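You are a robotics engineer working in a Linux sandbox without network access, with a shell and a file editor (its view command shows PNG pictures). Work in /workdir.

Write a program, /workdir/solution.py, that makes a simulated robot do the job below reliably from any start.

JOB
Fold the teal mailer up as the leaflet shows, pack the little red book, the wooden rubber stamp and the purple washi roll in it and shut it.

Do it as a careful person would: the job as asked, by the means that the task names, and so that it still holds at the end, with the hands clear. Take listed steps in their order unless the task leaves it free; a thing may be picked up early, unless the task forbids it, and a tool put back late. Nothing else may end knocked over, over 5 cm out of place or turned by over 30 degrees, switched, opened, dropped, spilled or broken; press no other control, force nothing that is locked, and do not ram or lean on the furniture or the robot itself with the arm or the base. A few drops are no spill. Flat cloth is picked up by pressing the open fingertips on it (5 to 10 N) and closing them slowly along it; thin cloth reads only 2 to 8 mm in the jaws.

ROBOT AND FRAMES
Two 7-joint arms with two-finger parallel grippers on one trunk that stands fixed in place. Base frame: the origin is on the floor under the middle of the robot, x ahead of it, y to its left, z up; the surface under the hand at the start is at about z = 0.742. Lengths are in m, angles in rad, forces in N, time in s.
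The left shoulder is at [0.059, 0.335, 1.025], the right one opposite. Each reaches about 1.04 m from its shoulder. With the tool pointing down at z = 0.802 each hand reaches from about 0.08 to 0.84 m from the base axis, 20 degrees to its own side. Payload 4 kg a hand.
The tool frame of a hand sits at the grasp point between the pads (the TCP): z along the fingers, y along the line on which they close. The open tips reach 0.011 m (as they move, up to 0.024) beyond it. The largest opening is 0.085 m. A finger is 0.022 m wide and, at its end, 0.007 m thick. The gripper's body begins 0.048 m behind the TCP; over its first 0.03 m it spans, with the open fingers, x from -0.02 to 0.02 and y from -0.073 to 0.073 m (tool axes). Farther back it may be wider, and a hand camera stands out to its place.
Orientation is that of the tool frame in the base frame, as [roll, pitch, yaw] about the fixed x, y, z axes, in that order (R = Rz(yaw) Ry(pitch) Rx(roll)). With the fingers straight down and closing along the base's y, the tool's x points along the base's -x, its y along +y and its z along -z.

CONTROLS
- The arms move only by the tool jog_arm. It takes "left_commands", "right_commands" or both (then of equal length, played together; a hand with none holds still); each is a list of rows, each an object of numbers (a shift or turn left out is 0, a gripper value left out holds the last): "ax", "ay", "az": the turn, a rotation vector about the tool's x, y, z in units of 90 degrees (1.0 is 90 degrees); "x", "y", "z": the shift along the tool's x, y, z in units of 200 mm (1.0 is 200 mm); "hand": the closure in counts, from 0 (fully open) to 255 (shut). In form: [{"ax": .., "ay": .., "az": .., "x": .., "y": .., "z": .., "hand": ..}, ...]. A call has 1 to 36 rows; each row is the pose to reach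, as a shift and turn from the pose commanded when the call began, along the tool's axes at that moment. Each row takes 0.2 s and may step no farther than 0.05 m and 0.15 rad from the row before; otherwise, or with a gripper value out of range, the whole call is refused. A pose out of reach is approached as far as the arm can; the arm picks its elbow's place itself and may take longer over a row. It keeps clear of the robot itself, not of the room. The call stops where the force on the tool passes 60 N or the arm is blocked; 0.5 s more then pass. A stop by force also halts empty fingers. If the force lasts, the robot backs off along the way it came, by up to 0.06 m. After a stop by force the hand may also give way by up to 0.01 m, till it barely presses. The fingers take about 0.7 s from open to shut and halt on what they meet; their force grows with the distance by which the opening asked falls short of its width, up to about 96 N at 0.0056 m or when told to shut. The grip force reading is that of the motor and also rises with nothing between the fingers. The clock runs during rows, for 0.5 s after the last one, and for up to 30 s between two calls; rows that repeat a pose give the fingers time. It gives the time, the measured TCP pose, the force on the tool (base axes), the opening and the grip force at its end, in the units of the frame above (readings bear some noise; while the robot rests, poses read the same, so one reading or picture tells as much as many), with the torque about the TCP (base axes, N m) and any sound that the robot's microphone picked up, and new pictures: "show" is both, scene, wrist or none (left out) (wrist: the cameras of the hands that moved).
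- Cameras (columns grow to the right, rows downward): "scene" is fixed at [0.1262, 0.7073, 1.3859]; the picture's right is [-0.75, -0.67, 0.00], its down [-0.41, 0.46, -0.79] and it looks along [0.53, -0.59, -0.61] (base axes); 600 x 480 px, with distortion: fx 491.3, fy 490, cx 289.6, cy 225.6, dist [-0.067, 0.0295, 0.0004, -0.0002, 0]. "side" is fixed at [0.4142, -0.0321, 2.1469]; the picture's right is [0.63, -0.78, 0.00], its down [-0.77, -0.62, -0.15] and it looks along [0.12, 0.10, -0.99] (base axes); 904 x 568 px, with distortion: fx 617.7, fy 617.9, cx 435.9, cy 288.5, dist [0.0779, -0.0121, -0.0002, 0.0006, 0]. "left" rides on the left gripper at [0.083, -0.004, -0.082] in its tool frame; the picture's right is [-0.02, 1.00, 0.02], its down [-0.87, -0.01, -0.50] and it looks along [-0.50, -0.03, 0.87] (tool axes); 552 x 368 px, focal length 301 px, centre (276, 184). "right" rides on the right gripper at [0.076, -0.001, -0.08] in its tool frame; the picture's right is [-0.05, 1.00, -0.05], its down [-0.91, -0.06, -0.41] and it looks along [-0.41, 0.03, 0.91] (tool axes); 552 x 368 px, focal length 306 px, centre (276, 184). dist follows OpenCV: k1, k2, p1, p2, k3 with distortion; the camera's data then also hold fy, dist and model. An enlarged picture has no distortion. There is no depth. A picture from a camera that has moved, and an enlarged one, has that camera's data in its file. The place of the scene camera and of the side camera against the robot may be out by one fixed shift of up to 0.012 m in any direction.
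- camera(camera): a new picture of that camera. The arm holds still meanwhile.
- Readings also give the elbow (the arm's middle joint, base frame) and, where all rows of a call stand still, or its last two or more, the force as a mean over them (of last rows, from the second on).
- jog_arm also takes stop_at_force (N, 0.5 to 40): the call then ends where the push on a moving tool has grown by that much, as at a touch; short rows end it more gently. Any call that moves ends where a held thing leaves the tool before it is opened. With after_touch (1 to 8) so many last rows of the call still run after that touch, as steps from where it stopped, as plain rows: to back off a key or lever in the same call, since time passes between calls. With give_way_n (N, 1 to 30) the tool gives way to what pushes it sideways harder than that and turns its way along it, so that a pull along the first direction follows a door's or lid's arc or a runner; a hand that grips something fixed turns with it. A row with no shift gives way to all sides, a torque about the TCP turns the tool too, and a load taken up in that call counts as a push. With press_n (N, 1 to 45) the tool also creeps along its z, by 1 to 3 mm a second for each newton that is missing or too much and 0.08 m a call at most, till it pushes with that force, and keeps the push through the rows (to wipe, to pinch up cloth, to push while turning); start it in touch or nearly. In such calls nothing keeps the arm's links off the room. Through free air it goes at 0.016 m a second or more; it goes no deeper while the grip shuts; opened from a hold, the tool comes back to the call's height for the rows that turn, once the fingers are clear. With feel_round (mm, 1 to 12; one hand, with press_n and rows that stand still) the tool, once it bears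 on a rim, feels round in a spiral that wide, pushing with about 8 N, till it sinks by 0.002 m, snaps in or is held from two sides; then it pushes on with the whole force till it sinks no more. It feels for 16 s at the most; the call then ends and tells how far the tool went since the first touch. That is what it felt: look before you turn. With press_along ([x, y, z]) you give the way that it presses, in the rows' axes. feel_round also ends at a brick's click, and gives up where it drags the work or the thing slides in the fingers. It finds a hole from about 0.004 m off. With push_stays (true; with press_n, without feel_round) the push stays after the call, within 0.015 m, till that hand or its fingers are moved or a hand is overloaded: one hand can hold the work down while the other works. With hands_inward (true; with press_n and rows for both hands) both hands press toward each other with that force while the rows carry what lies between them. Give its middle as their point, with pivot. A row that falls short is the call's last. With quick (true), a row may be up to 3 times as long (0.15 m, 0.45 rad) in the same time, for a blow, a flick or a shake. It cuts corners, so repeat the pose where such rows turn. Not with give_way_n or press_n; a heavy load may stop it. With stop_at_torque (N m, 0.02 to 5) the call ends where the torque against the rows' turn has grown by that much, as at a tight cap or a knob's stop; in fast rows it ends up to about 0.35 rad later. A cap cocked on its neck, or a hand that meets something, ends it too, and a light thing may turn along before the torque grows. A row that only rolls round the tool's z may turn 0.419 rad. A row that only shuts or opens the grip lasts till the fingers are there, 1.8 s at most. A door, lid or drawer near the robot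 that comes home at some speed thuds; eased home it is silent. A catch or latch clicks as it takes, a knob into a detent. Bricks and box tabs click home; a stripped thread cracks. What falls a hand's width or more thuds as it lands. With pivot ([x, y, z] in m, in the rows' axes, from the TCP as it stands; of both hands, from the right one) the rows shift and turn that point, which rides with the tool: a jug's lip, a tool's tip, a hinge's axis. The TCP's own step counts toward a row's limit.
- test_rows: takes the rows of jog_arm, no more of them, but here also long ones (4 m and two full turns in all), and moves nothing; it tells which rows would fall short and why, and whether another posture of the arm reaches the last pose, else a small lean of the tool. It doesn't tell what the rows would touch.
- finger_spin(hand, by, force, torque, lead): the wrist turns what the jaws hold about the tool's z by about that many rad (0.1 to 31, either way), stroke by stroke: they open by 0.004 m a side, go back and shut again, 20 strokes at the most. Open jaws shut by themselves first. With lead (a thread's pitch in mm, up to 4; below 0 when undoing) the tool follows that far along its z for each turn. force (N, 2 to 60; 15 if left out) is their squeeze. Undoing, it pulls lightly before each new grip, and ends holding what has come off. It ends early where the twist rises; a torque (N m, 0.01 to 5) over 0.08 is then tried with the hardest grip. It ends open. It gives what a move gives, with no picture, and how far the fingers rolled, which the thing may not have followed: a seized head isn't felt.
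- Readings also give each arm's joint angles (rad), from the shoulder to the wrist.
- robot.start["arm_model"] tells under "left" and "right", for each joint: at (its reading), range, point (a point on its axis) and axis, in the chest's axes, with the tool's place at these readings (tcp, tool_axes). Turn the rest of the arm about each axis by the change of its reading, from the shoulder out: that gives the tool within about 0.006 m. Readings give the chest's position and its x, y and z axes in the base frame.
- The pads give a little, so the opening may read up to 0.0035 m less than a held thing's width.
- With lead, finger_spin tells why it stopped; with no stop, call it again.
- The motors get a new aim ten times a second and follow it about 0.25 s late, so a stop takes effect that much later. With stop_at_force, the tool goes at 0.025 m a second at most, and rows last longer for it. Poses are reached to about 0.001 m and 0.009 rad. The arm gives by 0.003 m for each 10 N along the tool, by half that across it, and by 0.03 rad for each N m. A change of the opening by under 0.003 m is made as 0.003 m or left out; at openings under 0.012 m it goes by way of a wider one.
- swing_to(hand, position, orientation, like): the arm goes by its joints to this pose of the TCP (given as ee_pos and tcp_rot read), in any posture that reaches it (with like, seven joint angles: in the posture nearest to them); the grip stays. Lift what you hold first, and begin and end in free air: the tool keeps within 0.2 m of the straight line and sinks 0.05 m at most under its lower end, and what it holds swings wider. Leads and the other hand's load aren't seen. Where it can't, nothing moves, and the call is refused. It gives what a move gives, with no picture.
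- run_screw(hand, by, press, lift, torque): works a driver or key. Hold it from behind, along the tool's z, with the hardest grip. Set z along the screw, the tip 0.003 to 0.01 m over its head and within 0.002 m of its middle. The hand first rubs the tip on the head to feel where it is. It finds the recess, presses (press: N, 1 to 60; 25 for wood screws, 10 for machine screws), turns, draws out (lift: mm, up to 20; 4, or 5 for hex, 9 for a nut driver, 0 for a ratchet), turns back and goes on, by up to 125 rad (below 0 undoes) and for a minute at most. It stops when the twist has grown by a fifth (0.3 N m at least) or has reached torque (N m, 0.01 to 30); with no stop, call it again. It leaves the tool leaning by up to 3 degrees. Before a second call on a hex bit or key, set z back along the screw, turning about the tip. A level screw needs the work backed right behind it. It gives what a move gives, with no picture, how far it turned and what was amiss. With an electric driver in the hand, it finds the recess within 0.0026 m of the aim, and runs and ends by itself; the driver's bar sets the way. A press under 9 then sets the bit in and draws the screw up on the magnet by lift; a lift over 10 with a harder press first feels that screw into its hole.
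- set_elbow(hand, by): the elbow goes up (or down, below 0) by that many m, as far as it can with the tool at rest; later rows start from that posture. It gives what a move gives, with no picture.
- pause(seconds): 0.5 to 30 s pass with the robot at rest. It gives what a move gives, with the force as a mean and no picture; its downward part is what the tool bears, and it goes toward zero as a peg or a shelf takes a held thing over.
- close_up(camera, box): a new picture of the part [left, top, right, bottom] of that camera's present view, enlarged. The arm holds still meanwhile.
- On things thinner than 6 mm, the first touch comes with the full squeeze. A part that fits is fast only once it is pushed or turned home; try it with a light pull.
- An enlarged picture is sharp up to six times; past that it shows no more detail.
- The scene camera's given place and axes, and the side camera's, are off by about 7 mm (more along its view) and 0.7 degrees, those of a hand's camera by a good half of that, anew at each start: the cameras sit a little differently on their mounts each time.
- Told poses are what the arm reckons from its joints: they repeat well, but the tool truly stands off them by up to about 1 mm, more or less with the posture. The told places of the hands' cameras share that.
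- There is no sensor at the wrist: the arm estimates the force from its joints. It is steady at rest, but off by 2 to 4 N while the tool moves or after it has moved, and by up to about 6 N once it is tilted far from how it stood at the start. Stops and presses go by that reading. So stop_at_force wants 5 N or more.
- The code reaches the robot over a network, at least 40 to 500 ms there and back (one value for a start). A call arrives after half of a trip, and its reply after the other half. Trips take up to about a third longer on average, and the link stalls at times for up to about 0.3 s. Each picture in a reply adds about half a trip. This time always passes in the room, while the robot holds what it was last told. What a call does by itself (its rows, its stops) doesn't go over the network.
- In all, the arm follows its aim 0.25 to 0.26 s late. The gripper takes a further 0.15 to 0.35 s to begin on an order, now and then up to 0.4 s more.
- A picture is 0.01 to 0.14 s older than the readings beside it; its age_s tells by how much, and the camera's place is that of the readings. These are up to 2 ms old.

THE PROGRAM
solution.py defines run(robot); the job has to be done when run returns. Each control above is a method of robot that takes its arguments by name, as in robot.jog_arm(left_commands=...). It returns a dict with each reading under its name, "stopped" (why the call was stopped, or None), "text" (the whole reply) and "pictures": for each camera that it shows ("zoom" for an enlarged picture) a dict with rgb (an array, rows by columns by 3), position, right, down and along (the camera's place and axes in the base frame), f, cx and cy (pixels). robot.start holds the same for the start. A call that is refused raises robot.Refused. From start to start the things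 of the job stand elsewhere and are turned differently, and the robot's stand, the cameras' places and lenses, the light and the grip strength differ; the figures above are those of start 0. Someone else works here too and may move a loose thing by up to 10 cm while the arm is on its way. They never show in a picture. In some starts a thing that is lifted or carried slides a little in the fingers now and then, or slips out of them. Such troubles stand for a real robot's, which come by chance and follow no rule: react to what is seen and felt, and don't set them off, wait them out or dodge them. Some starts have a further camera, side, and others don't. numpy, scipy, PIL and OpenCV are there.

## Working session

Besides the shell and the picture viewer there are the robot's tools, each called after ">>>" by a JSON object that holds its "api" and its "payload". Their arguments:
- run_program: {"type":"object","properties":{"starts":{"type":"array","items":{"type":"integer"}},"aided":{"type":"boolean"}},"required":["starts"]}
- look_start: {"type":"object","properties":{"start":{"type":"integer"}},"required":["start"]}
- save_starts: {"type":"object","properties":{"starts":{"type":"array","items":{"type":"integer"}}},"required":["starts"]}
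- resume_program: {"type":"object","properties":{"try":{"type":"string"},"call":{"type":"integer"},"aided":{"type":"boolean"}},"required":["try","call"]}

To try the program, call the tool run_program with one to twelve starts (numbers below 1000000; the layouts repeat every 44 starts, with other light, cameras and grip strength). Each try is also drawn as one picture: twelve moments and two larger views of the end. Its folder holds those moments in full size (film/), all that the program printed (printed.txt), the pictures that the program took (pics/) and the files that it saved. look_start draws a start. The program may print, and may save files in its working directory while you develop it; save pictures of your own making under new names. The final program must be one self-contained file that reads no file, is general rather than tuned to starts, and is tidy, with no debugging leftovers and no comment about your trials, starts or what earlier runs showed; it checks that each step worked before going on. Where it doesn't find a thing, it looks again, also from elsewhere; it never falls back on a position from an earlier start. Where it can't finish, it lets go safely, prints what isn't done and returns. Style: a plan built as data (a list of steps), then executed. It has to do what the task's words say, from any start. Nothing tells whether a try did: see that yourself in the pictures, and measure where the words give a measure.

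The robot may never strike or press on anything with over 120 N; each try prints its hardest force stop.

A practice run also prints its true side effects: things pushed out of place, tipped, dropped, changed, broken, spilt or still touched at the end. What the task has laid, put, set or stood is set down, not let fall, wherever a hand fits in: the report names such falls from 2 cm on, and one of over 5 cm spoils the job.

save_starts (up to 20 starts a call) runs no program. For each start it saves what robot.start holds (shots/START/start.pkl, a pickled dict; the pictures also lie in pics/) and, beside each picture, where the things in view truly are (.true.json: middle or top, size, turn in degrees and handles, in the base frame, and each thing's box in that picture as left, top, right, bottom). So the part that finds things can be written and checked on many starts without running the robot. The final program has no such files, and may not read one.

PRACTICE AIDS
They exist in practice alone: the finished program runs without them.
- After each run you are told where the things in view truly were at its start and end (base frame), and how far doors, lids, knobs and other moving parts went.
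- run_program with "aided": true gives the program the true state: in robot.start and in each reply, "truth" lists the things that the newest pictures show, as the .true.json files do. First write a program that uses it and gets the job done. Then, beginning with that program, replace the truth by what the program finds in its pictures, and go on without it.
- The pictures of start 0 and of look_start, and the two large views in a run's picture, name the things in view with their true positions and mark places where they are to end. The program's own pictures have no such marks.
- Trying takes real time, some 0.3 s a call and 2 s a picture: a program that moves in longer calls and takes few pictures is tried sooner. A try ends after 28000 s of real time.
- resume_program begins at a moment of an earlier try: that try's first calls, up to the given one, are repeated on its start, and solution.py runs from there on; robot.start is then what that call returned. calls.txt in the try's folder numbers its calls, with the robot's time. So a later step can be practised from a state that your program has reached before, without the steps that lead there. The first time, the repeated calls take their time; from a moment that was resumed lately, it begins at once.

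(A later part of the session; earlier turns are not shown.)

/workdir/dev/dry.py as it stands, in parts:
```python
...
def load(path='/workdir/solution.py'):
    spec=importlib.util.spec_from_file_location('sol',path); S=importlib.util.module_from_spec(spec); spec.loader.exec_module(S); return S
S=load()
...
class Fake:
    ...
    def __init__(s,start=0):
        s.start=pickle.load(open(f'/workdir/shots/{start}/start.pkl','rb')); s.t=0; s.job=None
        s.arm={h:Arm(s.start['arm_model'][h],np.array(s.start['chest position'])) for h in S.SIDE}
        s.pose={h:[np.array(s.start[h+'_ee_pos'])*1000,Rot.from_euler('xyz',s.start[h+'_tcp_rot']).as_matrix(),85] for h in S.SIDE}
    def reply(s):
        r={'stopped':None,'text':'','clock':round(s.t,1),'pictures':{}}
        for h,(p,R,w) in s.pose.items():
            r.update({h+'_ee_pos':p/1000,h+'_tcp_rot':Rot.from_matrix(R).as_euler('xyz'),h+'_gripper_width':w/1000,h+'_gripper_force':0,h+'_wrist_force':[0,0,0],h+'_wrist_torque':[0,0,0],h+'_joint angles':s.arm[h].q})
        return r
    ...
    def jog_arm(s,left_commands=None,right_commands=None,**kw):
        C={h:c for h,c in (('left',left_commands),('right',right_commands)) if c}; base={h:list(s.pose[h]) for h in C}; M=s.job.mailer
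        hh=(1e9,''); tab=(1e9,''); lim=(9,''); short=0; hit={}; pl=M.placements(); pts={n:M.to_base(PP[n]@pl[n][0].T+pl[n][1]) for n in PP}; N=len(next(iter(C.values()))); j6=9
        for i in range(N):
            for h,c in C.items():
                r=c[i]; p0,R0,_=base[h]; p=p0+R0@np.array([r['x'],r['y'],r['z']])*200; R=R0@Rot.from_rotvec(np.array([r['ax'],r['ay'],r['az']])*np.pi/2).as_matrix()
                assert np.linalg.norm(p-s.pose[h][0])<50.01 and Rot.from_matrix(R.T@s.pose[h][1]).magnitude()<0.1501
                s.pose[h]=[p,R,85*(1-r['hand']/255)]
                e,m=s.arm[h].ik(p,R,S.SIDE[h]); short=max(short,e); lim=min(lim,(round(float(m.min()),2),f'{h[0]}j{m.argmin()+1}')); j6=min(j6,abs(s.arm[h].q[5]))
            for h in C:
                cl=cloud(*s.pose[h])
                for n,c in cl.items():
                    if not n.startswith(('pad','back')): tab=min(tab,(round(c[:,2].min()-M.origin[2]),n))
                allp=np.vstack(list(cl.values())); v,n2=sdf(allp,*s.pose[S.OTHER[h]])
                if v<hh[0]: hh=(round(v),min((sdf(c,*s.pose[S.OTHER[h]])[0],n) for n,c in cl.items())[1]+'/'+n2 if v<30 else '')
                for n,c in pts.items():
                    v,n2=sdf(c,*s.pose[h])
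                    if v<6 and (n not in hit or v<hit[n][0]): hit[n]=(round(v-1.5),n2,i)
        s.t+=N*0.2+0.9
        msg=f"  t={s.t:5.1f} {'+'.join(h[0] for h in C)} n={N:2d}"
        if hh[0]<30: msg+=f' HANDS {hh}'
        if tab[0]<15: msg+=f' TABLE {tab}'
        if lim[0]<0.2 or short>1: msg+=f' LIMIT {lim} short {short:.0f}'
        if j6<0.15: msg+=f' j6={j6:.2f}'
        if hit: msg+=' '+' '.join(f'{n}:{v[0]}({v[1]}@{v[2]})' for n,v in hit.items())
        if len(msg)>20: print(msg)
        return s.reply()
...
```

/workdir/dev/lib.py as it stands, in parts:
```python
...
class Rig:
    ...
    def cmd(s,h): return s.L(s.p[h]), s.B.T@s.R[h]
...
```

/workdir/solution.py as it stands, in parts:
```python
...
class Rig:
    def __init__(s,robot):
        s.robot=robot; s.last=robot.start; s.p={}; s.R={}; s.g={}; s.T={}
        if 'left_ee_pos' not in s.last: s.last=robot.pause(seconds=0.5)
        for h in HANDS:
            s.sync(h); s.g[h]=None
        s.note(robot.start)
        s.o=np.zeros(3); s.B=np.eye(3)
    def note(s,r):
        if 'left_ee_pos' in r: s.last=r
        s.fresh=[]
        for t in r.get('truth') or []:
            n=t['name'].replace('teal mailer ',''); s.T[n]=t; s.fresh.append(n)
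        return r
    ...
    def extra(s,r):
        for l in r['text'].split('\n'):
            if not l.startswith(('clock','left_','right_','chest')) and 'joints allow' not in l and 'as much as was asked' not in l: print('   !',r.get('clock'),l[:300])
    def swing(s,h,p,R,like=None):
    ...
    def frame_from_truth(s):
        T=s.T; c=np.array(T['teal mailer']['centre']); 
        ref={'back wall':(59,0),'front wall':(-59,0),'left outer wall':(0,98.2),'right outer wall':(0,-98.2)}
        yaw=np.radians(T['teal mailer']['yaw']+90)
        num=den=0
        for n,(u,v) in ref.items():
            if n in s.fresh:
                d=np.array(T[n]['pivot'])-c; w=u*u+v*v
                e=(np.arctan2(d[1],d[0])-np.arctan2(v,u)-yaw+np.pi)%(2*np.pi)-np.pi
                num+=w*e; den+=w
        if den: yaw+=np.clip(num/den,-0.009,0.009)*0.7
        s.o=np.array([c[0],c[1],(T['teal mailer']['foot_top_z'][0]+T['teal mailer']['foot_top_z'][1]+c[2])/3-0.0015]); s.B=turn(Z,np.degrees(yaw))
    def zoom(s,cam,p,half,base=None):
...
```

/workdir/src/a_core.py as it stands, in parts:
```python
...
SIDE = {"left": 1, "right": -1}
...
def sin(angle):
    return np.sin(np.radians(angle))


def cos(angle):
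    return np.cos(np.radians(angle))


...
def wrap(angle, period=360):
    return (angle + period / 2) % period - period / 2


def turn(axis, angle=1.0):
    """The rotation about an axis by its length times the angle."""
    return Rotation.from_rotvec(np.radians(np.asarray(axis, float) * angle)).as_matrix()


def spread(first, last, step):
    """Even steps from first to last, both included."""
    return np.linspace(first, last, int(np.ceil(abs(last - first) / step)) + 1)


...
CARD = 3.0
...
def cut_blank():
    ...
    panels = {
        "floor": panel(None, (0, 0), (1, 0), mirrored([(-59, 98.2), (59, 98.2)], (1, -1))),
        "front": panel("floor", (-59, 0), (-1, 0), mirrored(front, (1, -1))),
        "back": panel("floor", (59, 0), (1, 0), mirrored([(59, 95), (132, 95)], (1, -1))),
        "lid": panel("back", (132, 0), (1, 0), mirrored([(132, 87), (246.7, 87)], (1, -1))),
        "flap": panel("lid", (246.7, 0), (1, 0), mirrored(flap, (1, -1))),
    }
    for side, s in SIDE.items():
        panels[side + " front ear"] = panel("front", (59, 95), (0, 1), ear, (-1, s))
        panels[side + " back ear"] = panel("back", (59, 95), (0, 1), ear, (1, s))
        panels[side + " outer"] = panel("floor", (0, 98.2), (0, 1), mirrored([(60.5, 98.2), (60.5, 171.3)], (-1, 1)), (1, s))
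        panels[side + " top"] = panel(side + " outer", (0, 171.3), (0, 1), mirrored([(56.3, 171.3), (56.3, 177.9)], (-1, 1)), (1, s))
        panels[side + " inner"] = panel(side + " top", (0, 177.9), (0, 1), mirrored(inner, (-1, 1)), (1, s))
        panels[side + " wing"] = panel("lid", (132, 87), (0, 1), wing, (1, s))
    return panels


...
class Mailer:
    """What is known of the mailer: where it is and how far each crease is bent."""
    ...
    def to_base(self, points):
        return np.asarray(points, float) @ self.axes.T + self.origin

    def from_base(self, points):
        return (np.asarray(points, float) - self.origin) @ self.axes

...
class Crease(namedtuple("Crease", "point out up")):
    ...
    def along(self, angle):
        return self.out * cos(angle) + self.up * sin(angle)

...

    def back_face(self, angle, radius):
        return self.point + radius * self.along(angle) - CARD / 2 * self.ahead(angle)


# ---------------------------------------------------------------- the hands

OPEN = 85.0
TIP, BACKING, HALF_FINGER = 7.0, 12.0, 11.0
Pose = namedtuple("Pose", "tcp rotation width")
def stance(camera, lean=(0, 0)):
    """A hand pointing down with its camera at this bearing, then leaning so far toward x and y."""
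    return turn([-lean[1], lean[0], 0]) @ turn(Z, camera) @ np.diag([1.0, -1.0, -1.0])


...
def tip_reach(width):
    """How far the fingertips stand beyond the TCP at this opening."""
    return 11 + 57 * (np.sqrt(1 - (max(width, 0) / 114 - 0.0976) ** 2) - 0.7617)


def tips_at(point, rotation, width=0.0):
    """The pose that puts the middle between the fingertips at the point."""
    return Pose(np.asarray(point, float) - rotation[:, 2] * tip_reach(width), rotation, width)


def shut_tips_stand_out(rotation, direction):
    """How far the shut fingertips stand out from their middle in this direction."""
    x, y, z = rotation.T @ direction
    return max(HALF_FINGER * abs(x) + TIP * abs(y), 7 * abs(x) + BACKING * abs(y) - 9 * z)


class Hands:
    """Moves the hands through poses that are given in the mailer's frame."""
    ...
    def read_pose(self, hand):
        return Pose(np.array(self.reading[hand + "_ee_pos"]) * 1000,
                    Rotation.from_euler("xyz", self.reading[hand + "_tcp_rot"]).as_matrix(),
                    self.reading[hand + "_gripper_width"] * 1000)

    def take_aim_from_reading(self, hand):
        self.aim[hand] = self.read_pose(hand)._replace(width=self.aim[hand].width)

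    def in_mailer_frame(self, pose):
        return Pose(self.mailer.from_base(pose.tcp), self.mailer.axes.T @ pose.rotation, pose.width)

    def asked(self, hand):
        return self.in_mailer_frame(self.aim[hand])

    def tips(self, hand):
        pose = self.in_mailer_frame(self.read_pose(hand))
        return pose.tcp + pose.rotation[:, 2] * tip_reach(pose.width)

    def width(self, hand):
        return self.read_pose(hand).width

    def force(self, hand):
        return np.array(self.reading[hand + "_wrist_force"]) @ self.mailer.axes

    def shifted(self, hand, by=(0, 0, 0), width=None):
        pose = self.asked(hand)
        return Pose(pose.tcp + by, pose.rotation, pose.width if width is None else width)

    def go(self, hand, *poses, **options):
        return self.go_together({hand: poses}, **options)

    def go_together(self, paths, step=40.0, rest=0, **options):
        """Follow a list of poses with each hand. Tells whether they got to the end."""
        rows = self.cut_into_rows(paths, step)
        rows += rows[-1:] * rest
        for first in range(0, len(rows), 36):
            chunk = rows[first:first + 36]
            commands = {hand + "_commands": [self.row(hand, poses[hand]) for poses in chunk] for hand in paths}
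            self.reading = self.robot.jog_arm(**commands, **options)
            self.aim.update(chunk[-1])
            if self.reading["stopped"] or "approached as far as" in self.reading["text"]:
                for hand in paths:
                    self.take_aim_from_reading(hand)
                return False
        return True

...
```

View /tmp/a.png

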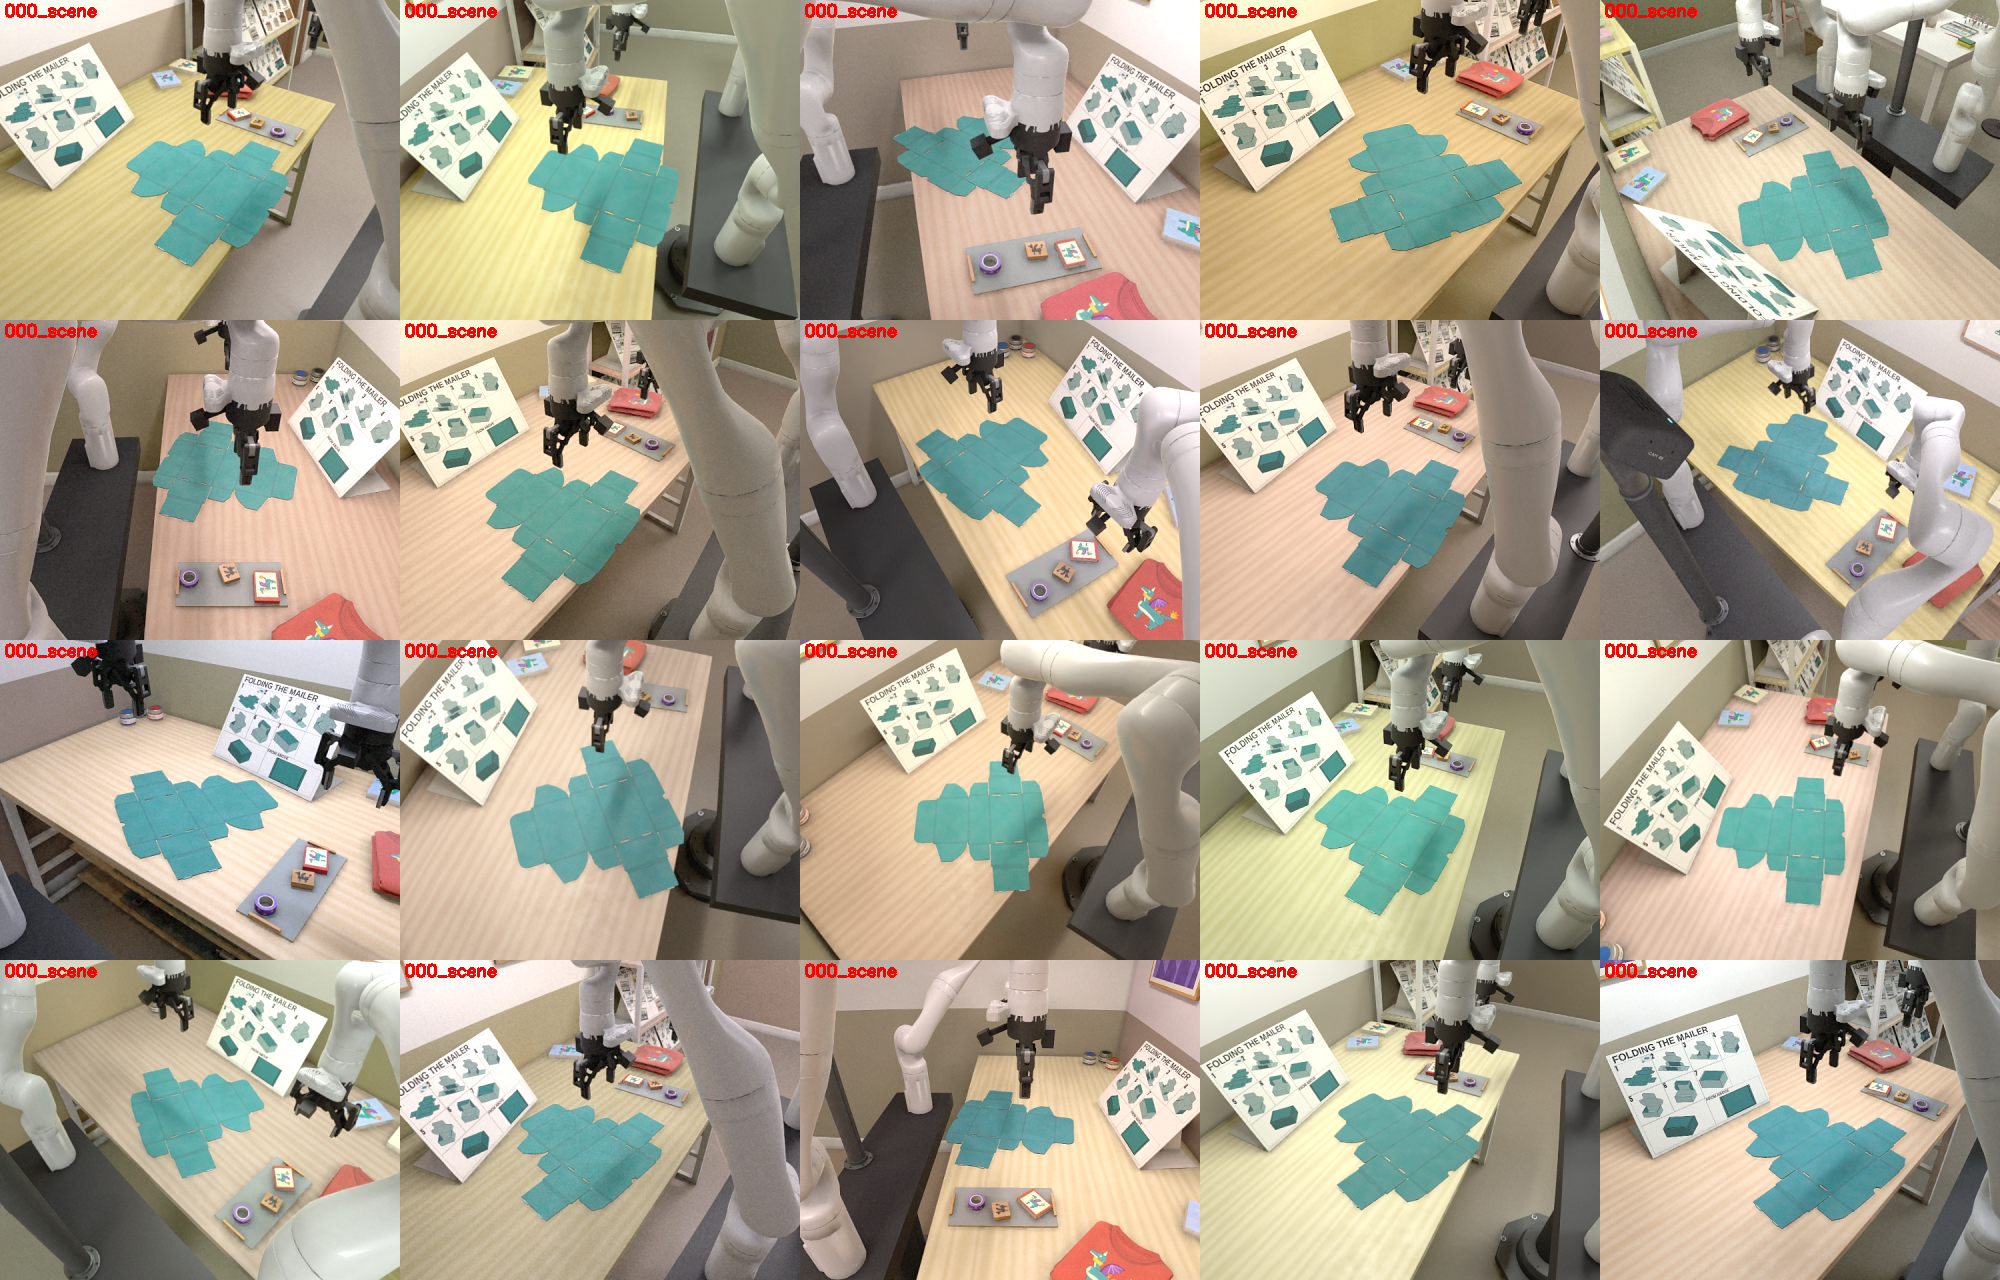

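```bash
cd /workdir && grep -h '!' runs/*/printed.txt | cut -c1-330 | sed 's/! [0-9.]* //' | sort | uniq -c | sort -rn | head -20; cat dev/e2.py; sed -n 1,40p runs/011_start16/printed.txt | cut -c1-200
```

```text
      1    stopped in row 9 (right hand): the force on the tool changed by as much as was asked; the commanded pose now lies on the row's line, as far along as the tool got
      1    stopped in row 9 (left hand): the force on the tool changed by as much as was asked; the commanded pose now lies on the row's line, as far along as the tool got
      1    stopped in row 15 (left hand): the force on the tool changed by as much as was asked; the commanded pose now lies on the row's line, as far along as the tool got
      1    stopped in row 12 (right hand): the force on the tool changed by as much as was asked; the commanded pose now lies on the row's line, as far along as the tool got
      1    right hand out of reach, approached as far as the arm can: row 3 (row 3: joint 4 at its end (1 is at the shoulder); short by 0.008 m and 0.052 rad)
      1    left hand out of reach, approached as far as the arm can: row 5 (row 5: joint 6 at its end (1 is at the shoulder); short by 0.023 m and 0.07 rad)
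      1    left hand out of reach, approached as far as the arm can: row 12 (row 12: joint 6, 7 at its end (1 is at the shoulder); short by 0.002 m and 0.14 rad)
def run(robot):
    g=Rig(robot); g.o=np.array([0.4965,0.2245,0.7432]); g.B=turn(Z,-5.17)
    RR=turn(Y,8)@turn(X,15)@axes(-Z,-Y)
    g.go(right=[tip([10,20,15],RR,0),tip([10,20,9],RR,0)])
    g.go(right=(None,None),hold=4,press_n=28,push_stays=True,press_along=(RR.T@-Z).tolist()); g.sync('right'); g.say('held',['right'])
    def see(tag):
        g.note(robot.camera(camera='left')); t=g.T['front wall']; h=g.L(t['pivot'])
        p,R=g.meas('left'); e=g.L(p+R@(off+[0,0,ext(w)])/1000)
        a=np.radians(t['now']); d=e-[h[0],0,1.5]; F=g.force('left')
        print(tag,'ang',t['now'],'hinge',np.round(h,1),'edge along %.1f normal %.1f'%(-d[0]*np.cos(a)+d[2]*np.sin(a),d[0]*np.sin(a)+d[2]*np.cos(a)),'Fr %.1f Ft %.1f'%(-F[0]*np.cos(a)+F[2]*np.sin(a),F[0]*np.sin(a)+F[2]*np.cos(a))); return t['now'],h[0]
    for name,tilt,w,o in (('back',0,0,7),('back',10,0,7),('inner',-3,85,-42.5)):
        RL=turn(Y,tilt)@axes(-Z,Y); off=RL.T@(turn(Y,tilt)@X*o)
        g.go(left=[tip([-138,30,12],RL,w,off)],hold=3)
        g.go(left=[tip([-138,30,-1.5],RL,w,off)],step=5)
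        a,h=see(f'{name} {tilt}')
        for d in (2,5,8,11,14):
            u=h-73+d
            g.go(left=tip([u,30,-1.5],RL,w,off),step=2)
            p,R=g.meas('left'); e=g.L(p+R@(off+[0,0,ext(w)])/1000)
            print('   d',d,'edge',np.round(e-[h-73,30,0],1),'F',np.round(g.force('left'),1),'w',g.last['left_gripper_width'])
            if d in (2,8,14): robot.close_up(camera='left',box=[250,200,370,280] if w==0 else [110,190,230,270])
            if -g.force('left')[0]>11: break
        a,h=see('pushed')
        r=h-u
        def arc(a,r): return [h-r*np.cos(np.radians(a)),30,-0.6+r*np.sin(np.radians(a))]
        for A in (12,20,28,36,46,58):
            g.go(left=tip(arc(A,r),RL,w,off),step=3)
            a,_=see(str(A))
            if a<A-10: break
        g.go(left=tip(arc(A*0.8,r+40),RL,w,off),step=10)
        if see('released')[0]>3: break
held t=35.5 r at [15.5 15.7 28.4] err [0. 0. 0.] F [-4.3 -7.1 25.3] w 0.0 82.7
back 0 ang 0.0 hinge [-57.9   2.3   1.8] edge along 79.6 normal -1.8 Fr 0.4 Ft 2.5
   d 2 edge [ 1.2 -0.4 -0.3] F [-3.2 -1.5  2.5] w 0.0
   d 5 edge [ 2.3 -0.1 -0.1] F [-5.9 -2.   3.6] w 0.0
   d 8 edge [ 4.1  0.4 -0.5] F [-9.1 -1.8  4.7] w 0.0
   d 11 edge [ 4.5  0.5 -0.5] F [-11.8  -2.    4.3] w 0.0
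pushed ang -0.0 hinge [-54.    3.6   1.8] edge along 72.4 normal -2.0 Fr 11.8 Ft 4.3
12 ang 9.6 hinge [-53.1   3.7   1.8] edge along 71.3 normal -1.5 Fr 7.0 Ft -3.6
20 ang 16.2 hinge [-53.1   3.7   1.8] edge along 70.9 normal -1.3 Fr 7.0 Ft -4.1
28 ang 23.3 hinge [-53.1   3.7   1.8] edge along 70.3 normal -0.3 Fr 7.8 Ft -3.9
36 ang 30.9 hinge [-53.1   3.7   1.8] edge along 70.1 normal 0.1 Fr 8.5 Ft -3.5
46 ang 39.9 hinge [-53.1   3.7   1.8] edge along 69.8 normal 0.5 Fr 11.5 Ft -3.6
58 ang 52.3 hinge [-53.1   3.7   1.8] edge along 69.5 normal 1.1 Fr 14.3 Ft -3.8
released ang 23.5 hinge [-53.1   3.7   1.8] edge along 97.4 normal 39.3 Fr -0.2 Ft 0.2
```

```bash
cd /workdir && python3 - <<'E'
s=open('src/a_core.py').read()
s=s.replace('''    def take_aim_from_reading(self, hand):
        self.aim[hand] = self.read_pose(hand)._replace(width=self.aim[hand].width)
''','''    def take_aim_from_reading(self, hand):
        self.aim[hand] = self.read_pose(hand)._replace(width=self.aim[hand].width)

    def swing(self, hand, pose, like):
        goal = Pose(self.mailer.to_base(pose.tcp), self.mailer.axes @ pose.rotation, self.aim[hand].width)
        self.reading = self.robot.swing_to(hand=hand, position=(goal.tcp / 1000).tolist(), like=list(like),
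                                           orientation=Rotation.from_matrix(goal.rotation).as_euler("xyz").tolist())
        self.aim[hand] = goal
''')
s=s.replace('''    def tips(self, hand):
        pose = self.in_mailer_frame(self.read_pose(hand))
        return pose.tcp + pose.rotation[:, 2] * tip_reach(pose.width)
''','''    def tips(self, hand):
        return tips_of(self.in_mailer_frame(self.read_pose(hand)))
''')
s=s.replace('''def shut_tips_stand_out''','''def tips_of(pose):
    return pose.tcp + pose.rotation[:, 2] * tip_reach(pose.width)


def shut_tips_stand_out''')
s=s.replace('''    def back_face(self, angle, radius):
        return self.point + radius * self.along(angle) - CARD / 2 * self.ahead(angle)
''','''    def back_face(self, angle, radius):
        return self.point + radius * self.along(angle) - CARD / 2 * self.ahead(angle)

    def carry(self, point, angle):
        """Where a point gets to that turns about the crease by this angle."""
        return self.point + turn(np.cross(self.out, self.up), angle) @ (point - self.point)
''')
open('src/a_core.py','w').write(s)
E
cat > src/d_fold.py <<'E'

# ---------------------------------------------------------------- ways of handling card

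def travel(job, height=130, **goals):
    """Up, across and down to a pose, with one hand or both."""
    paths = {}
    for hand, goal in goals.items():
        now = job.hands.asked(hand)
        paths[hand] = [pose._replace(tcp=pose.tcp + Z * max(0, height - tips_of(pose)[2])) for pose in (now, goal)] + [goal]
    job.hands.go_together(paths)


def over(spot, rotation, width, height):
    """The pose with the lowest edge of the fingertips at this height over a spot."""
    lowest = HALF_FINGER * abs(rotation[2, 0]) + (width / 2 + TIP) * abs(rotation[2, 1])
    return tips_at((*spot, height + lowest), rotation, width)


def hold_down(job, hand, force=25):
    """Press the fingertips, which stand a little over the card, down on it."""
    hands = job.hands
    free = hands.force(hand)[2]
    hands.go(hand, hands.shifted(hand, -Z * 20), step=5)
    for _ in range(3):
        missing = force - (hands.force(hand)[2] - free)
        if missing < 4:
            return
        hands.go(hand, hands.shifted(hand, -Z * min(10, 0.6 * missing)), step=5)


def let_go(job, hand, height=15):
    hands = job.hands
    sunk = hands.tips(hand)[2] - tips_of(hands.asked(hand))[2]
    hands.go(hand, hands.shifted(hand, Z * (sunk + height)), step=12)


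def beside_edge(edge, inward, rotation, gap, height):
    return tips_at(np.append(edge, height) - inward * (TIP + gap), rotation)


def lift_by_edge(job, hand, name, edge, inward, push, angle):
    """Press a finger's back against the edge of a flat panel, and raise the panel by that."""
    hands = job.hands
    rotation = hands.asked(hand).rotation
    hands.go(hand, beside_edge(edge, inward, rotation, 6, -1.5), beside_edge(edge, inward, rotation, 3, -1.5), step=5)
    free, depth = hands.force(hand), -3.0
    for _ in range(8):
        missing = push - (free - hands.force(hand)) @ inward
        if missing < 1:
            break
        depth += np.clip(0.8 * missing, 1.5, 6)
        hands.go(hand, beside_edge(edge, inward, rotation, -depth, -1.5), step=3)
    given = (hands.tips(hand) + TIP * inward - np.append(edge, 0)) @ inward
    crease = job.mailer.crease(name, edge)
    crease = crease._replace(point=crease.point + inward * given)
    contact = np.append(edge, -0.5) + inward * depth
    hands.go(hand, *[tips_at(crease.carry(contact - inward * (depth - given) * a / 150, a) - TIP * inward, rotation)
                     for a in spread(2, angle, 3)])
    job.look(name)
    hands.go(hand, *[tips_at(crease.carry(contact - inward * away, a) - TIP * inward, rotation)
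                     for away, a in ((10, angle - 5), (25, angle - 20), (30, angle - 30))], step=15)
    job.expect(name, angle)


def against(crease, angle, radius, rotation):
    """The pose in which the shut fingertips bear on a panel's back."""
    ahead = crease.ahead(angle)
    return tips_at(crease.back_face(angle, radius) - ahead * shut_tips_stand_out(rotation, ahead), rotation)


# ---------------------------------------------------------------- the folds

def raise_front(job):
    hands, mailer = job.hands, job.mailer
    upright = stance(90)
    travel(job, right=over((30, -70), stance(0), OPEN, 10), left=beside_edge((-132, -40), X, upright, 8, 15))
    hold_down(job, "right")
    job.look("front")
    lift_by_edge(job, "left", "front", (-132, -40), X, 11, 55)
    job.look("front")
    crease, start = mailer.crease("front", (0, 50)), mailer.bend["front"]

    def under_edge(angle, away=0):
        return tips_at(crease.back_face(angle, 73 - 6 * cos(angle)) - X * (BACKING + away) - Z * 15, upright)

    hands.go("left", hands.shifted("left", -X * 10), under_edge(start, 18), *[under_edge(a) for a in spread(start, 90, 6)],
             *[against(crease, a, 62, upright) for a in spread(100, 160, 6)])
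    job.look("front")
    hands.go("left", *[against(crease, a, 62, upright) for a in spread(150, 65, 10)])
    job.expect("front", 160)
    job.look("front")


def raise_back(job):
    hands, mailer = job.hands, job.mailer
    edge, inward = (234.5, -103), np.array([-cos(19), sin(19), 0])
    upright = stance(71)
    let_go(job, "right")
    travel(job, right=over((0, -176), stance(-90, (0, -20)), OPEN, 10))
    travel(job, left=beside_edge(edge, inward, upright, 8, 15))
    hold_down(job, "right")
    job.look("back")
    lift_by_edge(job, "left", "back", edge, inward, 6, 50)
    job.look("back")


def overfold_back(job):
    hands, mailer = job.hands, job.mailer
    edge, inward = (234.5, -103), np.array([-cos(19), sin(19), 0])
    crease, start = mailer.crease("back", edge), mailer.bend["back"]

    def under_edge(angle, away=0):
        rotation = stance(71 + 19 * angle / 90, (np.interp(angle, (45, 90), (0, 20)), 0))
        contact = crease.back_face(angle, 175.5 - 5 * cos(angle))
        return tips_at(contact + rotation @ (0, BACKING + away, 20), rotation)

    def on_lid(angle, radius, y):
        return against(mailer.crease("back", (0, y)), angle, radius, stance(90, (np.interp(angle, (90, 105, 130, 160), (20, 25, 10, 0)), 0)))

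    hands.go("left", under_edge(start, 20), *[under_edge(a) for a in spread(start, 90, 5)],
             *[on_lid(a, 155, -103) for a in spread(95, 110, 5)], on_lid(120, 145, -70), on_lid(128, 120, -40), on_lid(128, 62, -20),
             *[on_lid(a, 62, -20) for a in spread(134, 162, 6)], step=20)
    job.look("back")
    hands.go("left", *[on_lid(a, 62, -20) for a in spread(150, 125, 10)], on_lid(125, 160, 0), *[on_lid(a, r, 0) for a, r in ((115, 200), (105, 230), (90, 235), (75, 235))], step=20)
    job.expect("back", 162)
    job.look("back")
E
cat > src/z_plan.py <<'E'

# ---------------------------------------------------------------- the plan

class Job:
    def __init__(self, robot):
        self.robot = robot
        self.mailer = Mailer()
        self.hands = Hands(robot, self.mailer)

    def expect(self, name, furthest):
        self.mailer.bend[name] = 0.6 * (furthest - 15)


def survey(job):
    job.look()


Step = namedtuple("Step", "what action arguments", defaults=[()])

PLAN = [
    Step("find the blank", survey),
    Step("raise the front wall", raise_front),
    Step("raise the back wall", raise_back),
    Step("raise the back wall", overfold_back),
]
E
cat > dev/harness.py <<'E'

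# ================= dev harness
import pickle, base64, inspect, traceback, time
np.set_printoptions(precision=1, suppress=True, linewidth=200)
LOG = None
def log(*a):
    if LOG: print(*a, file=LOG, flush=True)
    else: print(*a)
def short(n): return ''.join(w[0] for w in n.split()) if ' ' in n else n
TRUE = {'front':'front wall','back':'back wall','lid':'lid','flap':'tuck flap'}
for s_ in SIDE:
    TRUE.update({s_+' front ear':s_+' front ear',s_+' back ear':s_+' back ear',s_+' outer':s_+' outer wall',s_+' top':s_+' wall top',s_+' inner':s_+' inner wall',s_+' wing':s_+' lid wing'})
def fmt(v,p=1): return '('+' '.join(f'{x:.{p}f}' for x in v)+')'
class Spy:
    def __init__(s, robot, calls=0):
        s.robot=robot; s.calls=calls; s.start=robot.start; s.Refused=robot.Refused; s.job=None; s.T={}; s.note(robot.start)
    def note(s,r):
        for t in r.get('truth') or []: s.T[t['name'].replace('teal mailer ','')]=t
    def __getattr__(s,name):
        def call(**kw):
            r=getattr(s.robot,name)(**kw); s.calls+=1
            if name not in ('camera','close_up'): s.T={}
            s.note(r)
            if 'left_ee_pos' in r and s.job:
                H=s.job.hands; old=H.reading; H.reading=r; out=[]
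                who=[f for f in inspect.stack(0)[1:6] if f.function not in ('go','go_together','call','send','swing')][0]
                for h in SIDE:
                    if h+'_commands' in kw or kw.get('hand')==h:
                        e=''
                        if h+'_commands' in kw:
                            c=kw[h+'_commands'][-1]; a=H.aim[h]; p=a.tcp+a.rotation@np.array([c['x'],c['y'],c['z']])*200
                            e=' e'+fmt((H.read_pose(h).tcp-p)@s.job.mailer.axes)
                        out.append(f"{h[0].upper()}{fmt(H.tips(h))}{e} F{fmt(H.force(h),0)} w{H.width(h):.1f}")
                    elif np.linalg.norm(H.force(h))>7: out.append(f"{h[0]}F{fmt(H.force(h),0)}")
                H.reading=old
                log(f"{s.calls} {r['clock']:.0f}s {who.function}",*out)
                for l in r['text'].split('\n'):
                    if not l.startswith(('clock','left_','right_','chest')) and 'joints allow' not in l: log('   !',l[:200].split('; the commanded')[0])
            return r
        return call
def true_pose(T,m):
    ref={'back wall':(59,0),'front wall':(-59,0),'left outer wall':(0,98.2),'right outer wall':(0,-98.2)}
    pairs=[(v,np.array(T[n]['pivot'][:2])*1000) for n,v in ref.items() if n in T]
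    if 'teal mailer' not in T: return None
    c=np.array(T['teal mailer']['centre'][:2])*1000; y=T['teal mailer']['yaw']+90; pairs.append(((0,0),c))
    def res(p): return np.r_[np.concatenate([p[:2]+turn(Z,p[2])[:2,:2]@v-w for v,w in pairs]),wrap(p[2]-y)]
    return least_squares(res,[*c,wrap(y)]).x
def pixel(pic,P):
    d=np.asarray(P,float)/1000-np.array(pic['position']); z=d@np.array(pic['along'])
    return np.array([pic['cx']+pic['f']*(d@np.array(pic['right']))/z,pic['cy']+pic['f']*(d@np.array(pic['down']))/z]),z
def snap(job,cam='scene',at=(20,0,70),half=190):
    pic=job.fixed[cam]; (u,v),d=pixel(pic,job.mailer.to_base(at)); r=half/1000*pic['f']/d; H,W=pic['shape']
    job.robot.close_up(camera=cam,box=[int(max(0,u-r*W/H)),int(max(0,v-r)),int(min(W,u+r*W/H)),int(min(H,v+r))])
class TruthJob(Job):
    def look(job,*names,at=(20,0,70),half=190):
        R=job.robot; m=job.mailer; first=not m.origin.any()
        if not first:
            snap(job,at=at,half=half)
            for h in SIDE: R.camera(camera=h)
        T=R.T; p=true_pose(T,m)
        if first: m.origin[2]=(sum(T['teal mailer']['foot_top_z'])+T['teal mailer']['centre'][2])/3*1000-1.5
        d=m.from_base([*p[:2],0])[:2]; dy=p[2]-m.yaw; m.origin[:2]=p[:2]; m.yaw=p[2]
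        for n,t in TRUE.items():
            if t in T: m.bend[n]=T[t]['now']
        log(f"{R.calls}   LOOK moved{fmt([*d,dy])} z{T['teal mailer']['centre'][2]*1000-m.origin[2]-1.5:.0f} tilt {T['teal mailer']['tilt']}",' '.join(f"{short(n)}={m.bend[n]:.0f}{'' if t in T else '?'}" for n,t in TRUE.items() if abs(m.bend[n])>1.5))
        pickle.dump(dict(T=T,origin=m.origin,yaw=m.yaw,bend=m.bend,names=names,poses={h:tuple(job.hands.read_pose(h)) for h in SIDE}),open(f'look_{R.calls:03d}.pkl','wb'))
class DryJob(Job):
    def look(job,*a,**k): pass
DRY_SKIP=('survey',)
def dump_state(job):
    H=job.hands
    return dict(calls=job.robot.calls,mailer=job.mailer.__dict__,aim={h:tuple(p) for h,p in H.aim.items()},reading={k:v for k,v in H.reading.items() if k not in('pictures','truth')},
        extra={k:v for k,v in job.__dict__.items() if k not in ('robot','mailer','hands','eyes')})
def run(robot):
    global LOG
    LOG=open('log.txt','w'); st=pickle.loads(base64.b64decode(DEV_STATE)) if DEV_STATE else None
    spy=Spy(robot,st['calls'] if st else 0)
    if st: spy.start={**st['reading'],'pictures':{}}
    job=TruthJob(spy); spy.job=job
    if st:
        job.mailer.__dict__.update(st['mailer']); job.hands.aim={h:Pose(*p) for h,p in st['aim'].items()}; job.__dict__.update(st['extra'])
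    else: job.fixed={c:{**{k:v for k,v in p.items() if k!='rgb'},'shape':p['rgb'].shape[:2]} for c,p in robot.start['pictures'].items()}
    try:
        for i in range(DEV_FIRST,len(PLAN)+1):
            pickle.dump(dump_state(job),open(f'state_{i:02d}.pkl','wb'))
            if i>DEV_LAST or i==len(PLAN): break
            log(f'== {i} {PLAN[i].what}'); PLAN[i].action(job,*PLAN[i].arguments)
    except Exception: log(traceback.format_exc()[-900:]); print('EXC')
E
cat > dev/b2 <<'E'
#!/usr/bin/env python3
# dev/b2 [last] | dev/b2 RUN first [last]
import sys,glob,base64,pickle,py_compile,os
os.chdir('/workdir'); a=sys.argv[1:]; state=''; first=0; last=99
if len(a)==1: last=int(a[0])
if len(a)>=2:
    d=glob.glob(f'runs/{int(a[0]):03d}_*')[0]; first=int(a[1]); last=int(a[2]) if len(a)>2 else 99
    raw=open(glob.glob(f'{d}/**/state_{first:02d}.pkl',recursive=True)[0],'rb').read(); state=base64.b64encode(raw).decode()
    print('resume',os.path.basename(d),'call',pickle.loads(raw)['calls'])
s='\n'.join(open(f).read().rstrip('\n')+'\n' for f in sorted(glob.glob('src/*.py')))
open('solution.py','w').write(s+f'\nDEV_STATE={state!r}\nDEV_FIRST={first}\nDEV_LAST={last}\n'+open('dev/harness.py').read()); py_compile.compile('solution.py',doraise=True)
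E
chmod +x dev/b2; dev/b2 && python3 dev/dry.py 490 225 0
```

```text
1 raise the front wall
  t= 11.1 r n= 4 floor:-3(pad-1@1) right outer:-5(pad1@2)
  t= 12.4 r n= 2 floor:-4(pad-1@0) right outer:-5(pad1@0)
  t= 13.7 r n= 2 TABLE (8, 'inner-1') floor:-4(pad-1@0) right outer:-5(pad1@0)
  t= 15.0 r n= 2 TABLE (-2, 'inner-1') floor:-4(backing-1@0) right outer:-5(knuckle1@1)
  t= 16.9 l n= 5 front:2(pad1@4)
  t= 18.2 l n= 2 front:-4(pad1@1)
  t= 19.5 l n= 2 front:-5(pad1@1)
  t= 20.8 l n= 2 front:-4(pad-1@0)
  t= 22.1 l n= 2 front:-4(pad1@0)
  t= 23.4 l n= 2 HANDS (28, 'link1/block') front:-5(pad1@0)
  t= 24.7 l n= 2 HANDS (22, 'link1/block') front:-4(pad-1@0)
  t= 26.0 l n= 2 HANDS (16, 'link1/block') front:-5(pad-1@0)
  t= 27.3 l n= 2 HANDS (10, 'link1/block') front:-4(pad-1@0)
  t= 32.0 l n=19 HANDS (-5, 'link1/body') front:-1(pad-1@0)
  t= 33.9 l n= 5 HANDS (6, 'link1/body')
  t= 40.2 l n=27 HANDS (29, 'block/body') LIMIT (0.16, 'lj4') short 0 front:-4(pad1@5)
2 raise the back wall
  t= 44.4 r n= 2 TABLE (6, 'inner-1') floor:-4(pad-1@0) right outer:-5(pad1@0)
  t= 53.0 l n=15 LIMIT (0.07, 'lj4') short 0
  t= 54.7 r n= 4 right inner:-5(pad1@2) right outer:-4(pad1@3) right top:-5(pad1@2)
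  t= 56.0 r n= 2 TABLE (13, 'inner-1') right outer:-4(pad1@0) right top:-5(pad1@0) right inner:-5(pad1@0)
  t= 57.3 r n= 2 TABLE (3, 'inner-1') right outer:0(pad1@0) right top:-5(pad1@0) right inner:-5(pad1@0)
  t= 58.6 r n= 2 TABLE (-7, 'inner-1') right outer:3(pad1@0) right top:-3(pad1@0) right inner:-5(pad1@0)
  t= 60.5 l n= 5 right wing:1(pad-1@4)
  t= 61.8 l n= 2 lid:4(pad-1@0) right wing:-3(pad-1@1)
  t= 63.1 l n= 2 lid:3(pad-1@0) right wing:-4(pad-1@0)
  t= 64.4 l n= 2 lid:1(pad-1@0) right wing:-4(pad-1@0)
  t= 65.7 l n= 2 lid:0(pad-1@0) right wing:-5(pad1@0)
  t= 67.0 l n= 2 lid:-1(pad-1@0) right wing:-5(pad1@0)
  t= 68.3 l n= 2 lid:-3(pad-1@0) right wing:-5(pad1@0)
  t= 69.6 l n= 2 lid:-4(pad-1@0) right wing:-5(pad1@0)
  t= 70.9 l n= 2 lid:-4(pad1@0) right wing:-5(pad-1@0)
  t= 75.2 l n=17 lid:3(pad-1@0) right wing:3(pad-1@0)
3 raise the back wall
  t= 86.0 l n=36 right wing:-5(pad-1@3)
  t= 92.8 l n=24 LIMIT (0.0, 'lj6') short 41
time 92.79999999999997
```

```bash
cd /workdir && python3 - <<'E'
s=open('dev/dry.py').read()
s=s.replace("""    def reply(s):
        r={'stopped':None,'text':'','clock':round(s.t,1),'pictures':{}}
        for h,(p,R,w) in s.pose.items():
            r.update({""","""        s.cmd={h:list(v) for h,v in s.pose.items()}; s.anchor={h:None for h in S.SIDE}
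    def place(s,h,p,R,w):
        s.cmd[h]=[p,R,w]; z0=s.job.mailer.origin[2]; low=p[2]+R[2,2]*S.tip_reach(w)-11*abs(R[2,0])-(w/2+7)*abs(R[2,1])-z0; q=p.copy()
        if w>5 and low<3: q[2]+=3-low
        elif low<-1:
            q[2]-=low
            if s.anchor[h] is None: s.anchor[h]=p.copy()
            d=(p-s.anchor[h])*[1,1,0]; n=np.linalg.norm(d)
            if n>6: q-=d/n*(n-6)*0.8
        else: s.anchor[h]=None
        s.pose[h]=[q,R,w]
    def reply(s):
        r={'stopped':None,'text':'','clock':round(s.t,1),'pictures':{}}
        for h,(p,R,w) in s.pose.items():
            r.update({""").replace("h+'_wrist_force':[0,0,0]","h+'_wrist_force':(p-s.cmd[h][0])*[1.7,1.7,1.3]")
s=s.replace("base={h:list(s.pose[h]) for h in C}","base={h:list(s.cmd[h]) for h in C}").replace("np.linalg.norm(p-s.pose[h][0])<50.01 and Rot.from_matrix(R.T@s.pose[h][1])","np.linalg.norm(p-s.cmd[h][0])<50.01 and Rot.from_matrix(R.T@s.cmd[h][1])").replace("s.pose[h]=[p,R,85*(1-r['hand']/255)]","s.place(h,p,R,85*(1-r['hand']/255))")
open('dev/dry.py','w').write(s)
s=open('src/d_fold.py').read()
s=s.replace('''    upright = stance(90)
    travel(job, right=over((30, -70), stance(0), OPEN, 10), left=beside_edge((-132, -40), X, upright, 8, 15))
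    hold_down(job, "right")
    job.look("front")
    lift_by_edge(job, "left", "front", (-132, -40), X, 11, 55)''','''    upright = stance(-90)
    travel(job, left=over((30, 70), stance(0), OPEN, 10), right=beside_edge((-132, 30), X, upright, 8, 15))
    hold_down(job, "left")
    job.look("front")
    lift_by_edge(job, "right", "front", (-132, 30), X, 11, 50)''').replace('mailer.crease("front", (0, 50))','mailer.crease("front", (0, -40))').replace('''hands.go("left", hands.shifted("left", -X * 10), under''','''hands.go("right", hands.shifted("right", -X * 10), under''').replace('''hands.go("left", *[against(crease, a, 62, upright) for a in spread(150''','''hands.go("right", *[against(crease, a, 62, upright) for a in spread(150''').replace('''    let_go(job, "right")
    travel(job, right=over((0, -176)''','''    let_go(job, "left")
    travel(job, right=over((0, -176)''')
open('src/d_fold.py','w').write(s)
import pickle
st=pickle.load(open('shots/0/start.pkl','rb')); print(st['arm_model']['right']['range'],st['arm_model']['left']['range'])
for k in range(20):
    st=pickle.load(open(f'shots/{k}/start.pkl','rb')); print(k,[round(x,1) for x in st['left_joint angles']],[round(x,1) for x in st['right_joint angles']],[round(x,2) for x in st['left_ee_pos']+st['right_ee_pos']],st['left_tcp_rot'][2],st['right_tcp_rot'][2])
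E
dev/b2 && python3 dev/dry.py 490 225 0
```

```text
[[-3.05433, 3.05433], [-2.19911, 2.19911], [-3.05433, 3.05433], [0.03491, 2.53073], [-3.05433, 3.05433], [-2.04204, 2.04204], [-3.05433, 3.05433]] [[-3.05433, 3.05433], [-2.19911, 2.19911], [-3.05433, 3.05433], [0.03491, 2.53073], [-3.05433, 3.05433], [-2.04204, 2.04204], [-3.05433, 3.05433]]
0 [-0.2, 0.5, -0.7, 1.5, 0.3, 1.3, 2.6] [-0.5, 0.6, -1.3, 1.4, 0.6, 1.5, 2.4] [0.5, 0.21, 1.01, 0.48, -0.25, 1.05] 3.142 3.142
1 [-0.7, 0.5, -1.0, 1.5, 0.5, 1.3, 2.7] [-0.2, 0.6, -0.9, 1.5, 0.4, 1.3, 2.5] [0.49, 0.33, 1.01, 0.51, -0.19, 0.98] -3.14 3.141
2 [0.3, 0.4, 0.9, 1.4, -0.3, 1.5, -2.6] [0.2, 0.6, -0.5, 1.2, 0.2, 1.4, 2.5] [0.48, 0.46, 1.08, 0.53, -0.11, 1.01] -3.141 3.14
3 [-0.7, 0.4, -1.2, 1.5, 0.4, 1.4, 2.6] [0.2, 0.4, -0.5, 1.4, 0.2, 1.5, 2.5] [0.46, 0.29, 1.06, 0.45, -0.11, 1.07] 3.142 -3.14
4 [-0.2, 0.5, -0.8, 1.4, 0.4, 1.4, 2.6] [-0.1, 0.5, -0.7, 1.4, 0.3, 1.4, 2.5] [0.5, 0.21, 1.04, 0.51, -0.19, 1.03] -3.14 3.138
5 [-0.6, 0.5, -1.2, 1.4, 0.4, 1.5, 2.6] [0.3, 0.4, -0.4, 1.3, 0.1, 1.5, 2.5] [0.47, 0.28, 1.08, 0.45, -0.08, 1.08] 3.142 -3.141
6 [-0.4, 0.5, -0.9, 1.6, 0.4, 1.3, 2.6] [-0.2, 0.6, -0.8, 1.5, 0.4, 1.2, 2.5] [0.48, 0.24, 1.01, 0.51, -0.19, 0.97] -3.14 3.141
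7 [-0.0, 0.3, -0.6, 1.5, 0.2, 1.4, 2.6] [-0.6, 0.6, -1.3, 1.6, 0.6, 1.4, 2.4] [0.43, 0.17, 1.08, 0.48, -0.26, 1.0] -3.141 -3.141
8 [-0.2, 0.3, -0.5, 1.5, 0.2, 1.4, 2.8] [-0.2, 0.6, -0.8, 1.5, 0.4, 1.2, 2.5] [0.48, 0.26, 1.05, 0.51, -0.19, 0.97] 3.142 -3.142
9 [-0.2, 0.3, -0.5, 1.4, 0.2, 1.5, 2.8] [-0.1, 0.5, -0.8, 1.4, 0.4, 1.4, 2.5] [0.48, 0.25, 1.08, 0.52, -0.17, 1.02] -3.141 3.142
10 [2.1, -0.6, 1.4, 1.6, 0.6, 1.6, 2.5] [0.0, 0.6, -0.7, 1.3, 0.4, 1.4, 2.5] [0.43, 0.33, 1.09, 0.53, -0.13, 1.02] -3.142 3.141
11 [-0.2, 0.5, -0.7, 1.5, 0.4, 1.2, 2.5] [-0.1, 0.5, -0.7, 1.4, 0.3, 1.4, 2.5] [0.5, 0.2, 0.98, 0.51, -0.19, 1.02] -3.141 3.141
12 [-0.3, 0.5, -0.8, 1.5, 0.3, 1.3, 2.6] [0.1, 0.4, -0.6, 1.4, 0.2, 1.4, 2.5] [0.49, 0.23, 1.01, 0.45, -0.11, 1.07] -3.142 3.14
13 [-0.3, 0.5, -0.8, 1.6, 0.4, 1.2, 2.6] [-0.1, 0.6, -0.7, 1.4, 0.4, 1.3, 2.5] [0.49, 0.23, 0.99, 0.52, -0.16, 0.99] -3.138 -3.142
14 [0.0, 0.3, -0.6, 1.4, 0.2, 1.5, 2.5] [-0.1, 0.3, -0.7, 1.5, 0.2, 1.4, 2.5] [0.44, 0.13, 1.08, 0.43, -0.16, 1.06] 3.141 -3.141
15 [-0.5, 0.4, -1.0, 1.4, 0.4, 1.5, 2.6] [-0.3, 0.5, -0.9, 1.5, 0.4, 1.4, 2.5] [0.48, 0.25, 1.07, 0.5, -0.21, 1.02] -3.14 -3.14
16 [-0.3, 0.5, -0.9, 1.5, 0.4, 1.3, 2.6] [-0.3, 0.5, -0.8, 1.5, 0.4, 1.3, 2.5] [0.49, 0.23, 1.0, 0.5, -0.22, 0.98] -3.142 3.141
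17 [2.4, -0.8, 1.4, 1.6, 0.8, 1.7, 2.2] [0.3, 0.4, -0.4, 1.4, 0.2, 1.4, 2.5] [0.47, 0.27, 1.06, 0.45, -0.1, 1.07] -3.14 3.141
18 [-0.3, 0.5, -0.8, 1.5, 0.3, 1.3, 2.6] [-0.2, 0.6, -0.8, 1.5, 0.4, 1.3, 2.5] [0.5, 0.22, 1.03, 0.51, -0.19, 0.99] -3.141 3.138
19 [-0.3, 0.5, -0.8, 1.4, 0.4, 1.4, 2.6] [-0.0, 0.3, -0.7, 1.5, 0.2, 1.4, 2.5] [0.5, 0.22, 1.03, 0.43, -0.15, 1.05] -3.14 -3.138
1 raise the front wall
  t= 11.1 l n= 4 floor:0(pad1@1) left outer:0(pad-1@1)
  t= 12.2 l n= 1 floor:0(pad1@0) left outer:0(pad-1@0)
  t= 14.1 r n= 5 front:1(pad-1@4)
  t= 15.4 r n= 2 front:-2(pad-1@0)
  t= 16.7 r n= 2 front:-3(pad-1@0)
  t= 21.0 r n=17 HANDS (28, 'link-1/block') front:-1(pad-1@0)
  t= 29.2 r n=27 HANDS (17, 'inner-1/link1') front:-4(pad-1@4)
  t= 32.1 r n=10 HANDS (19, 'inner-1/link1')
2 raise the back wall
  t= 33.6 l n= 3 floor:0(pad1@0) left outer:0(pad-1@0)
  t= 40.4 l n=15 LIMIT (0.08, 'lj4') short 0
  t= 42.1 r n= 4 right inner:0(pad1@1) right top:3(pad1@1)
  t= 43.2 r n= 1 right top:3(pad1@0) right inner:0(pad1@0)
  t= 45.1 l n= 5 right wing:1(pad-1@4)
  t= 46.4 l n= 2 lid:4(pad-1@0) right wing:-1(pad-1@0)
  t= 47.5 l n= 1 lid:4(pad-1@0) right wing:-2(pad-1@0)
  t= 51.8 l n=17 lid:4(pad-1@0) right wing:3(pad-1@0)
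3 raise the back wall
  t= 62.6 l n=36 right wing:-5(pad-1@3)
  t= 69.4 l n=24 LIMIT (0.0, 'lj6') short 41
time 69.4
```

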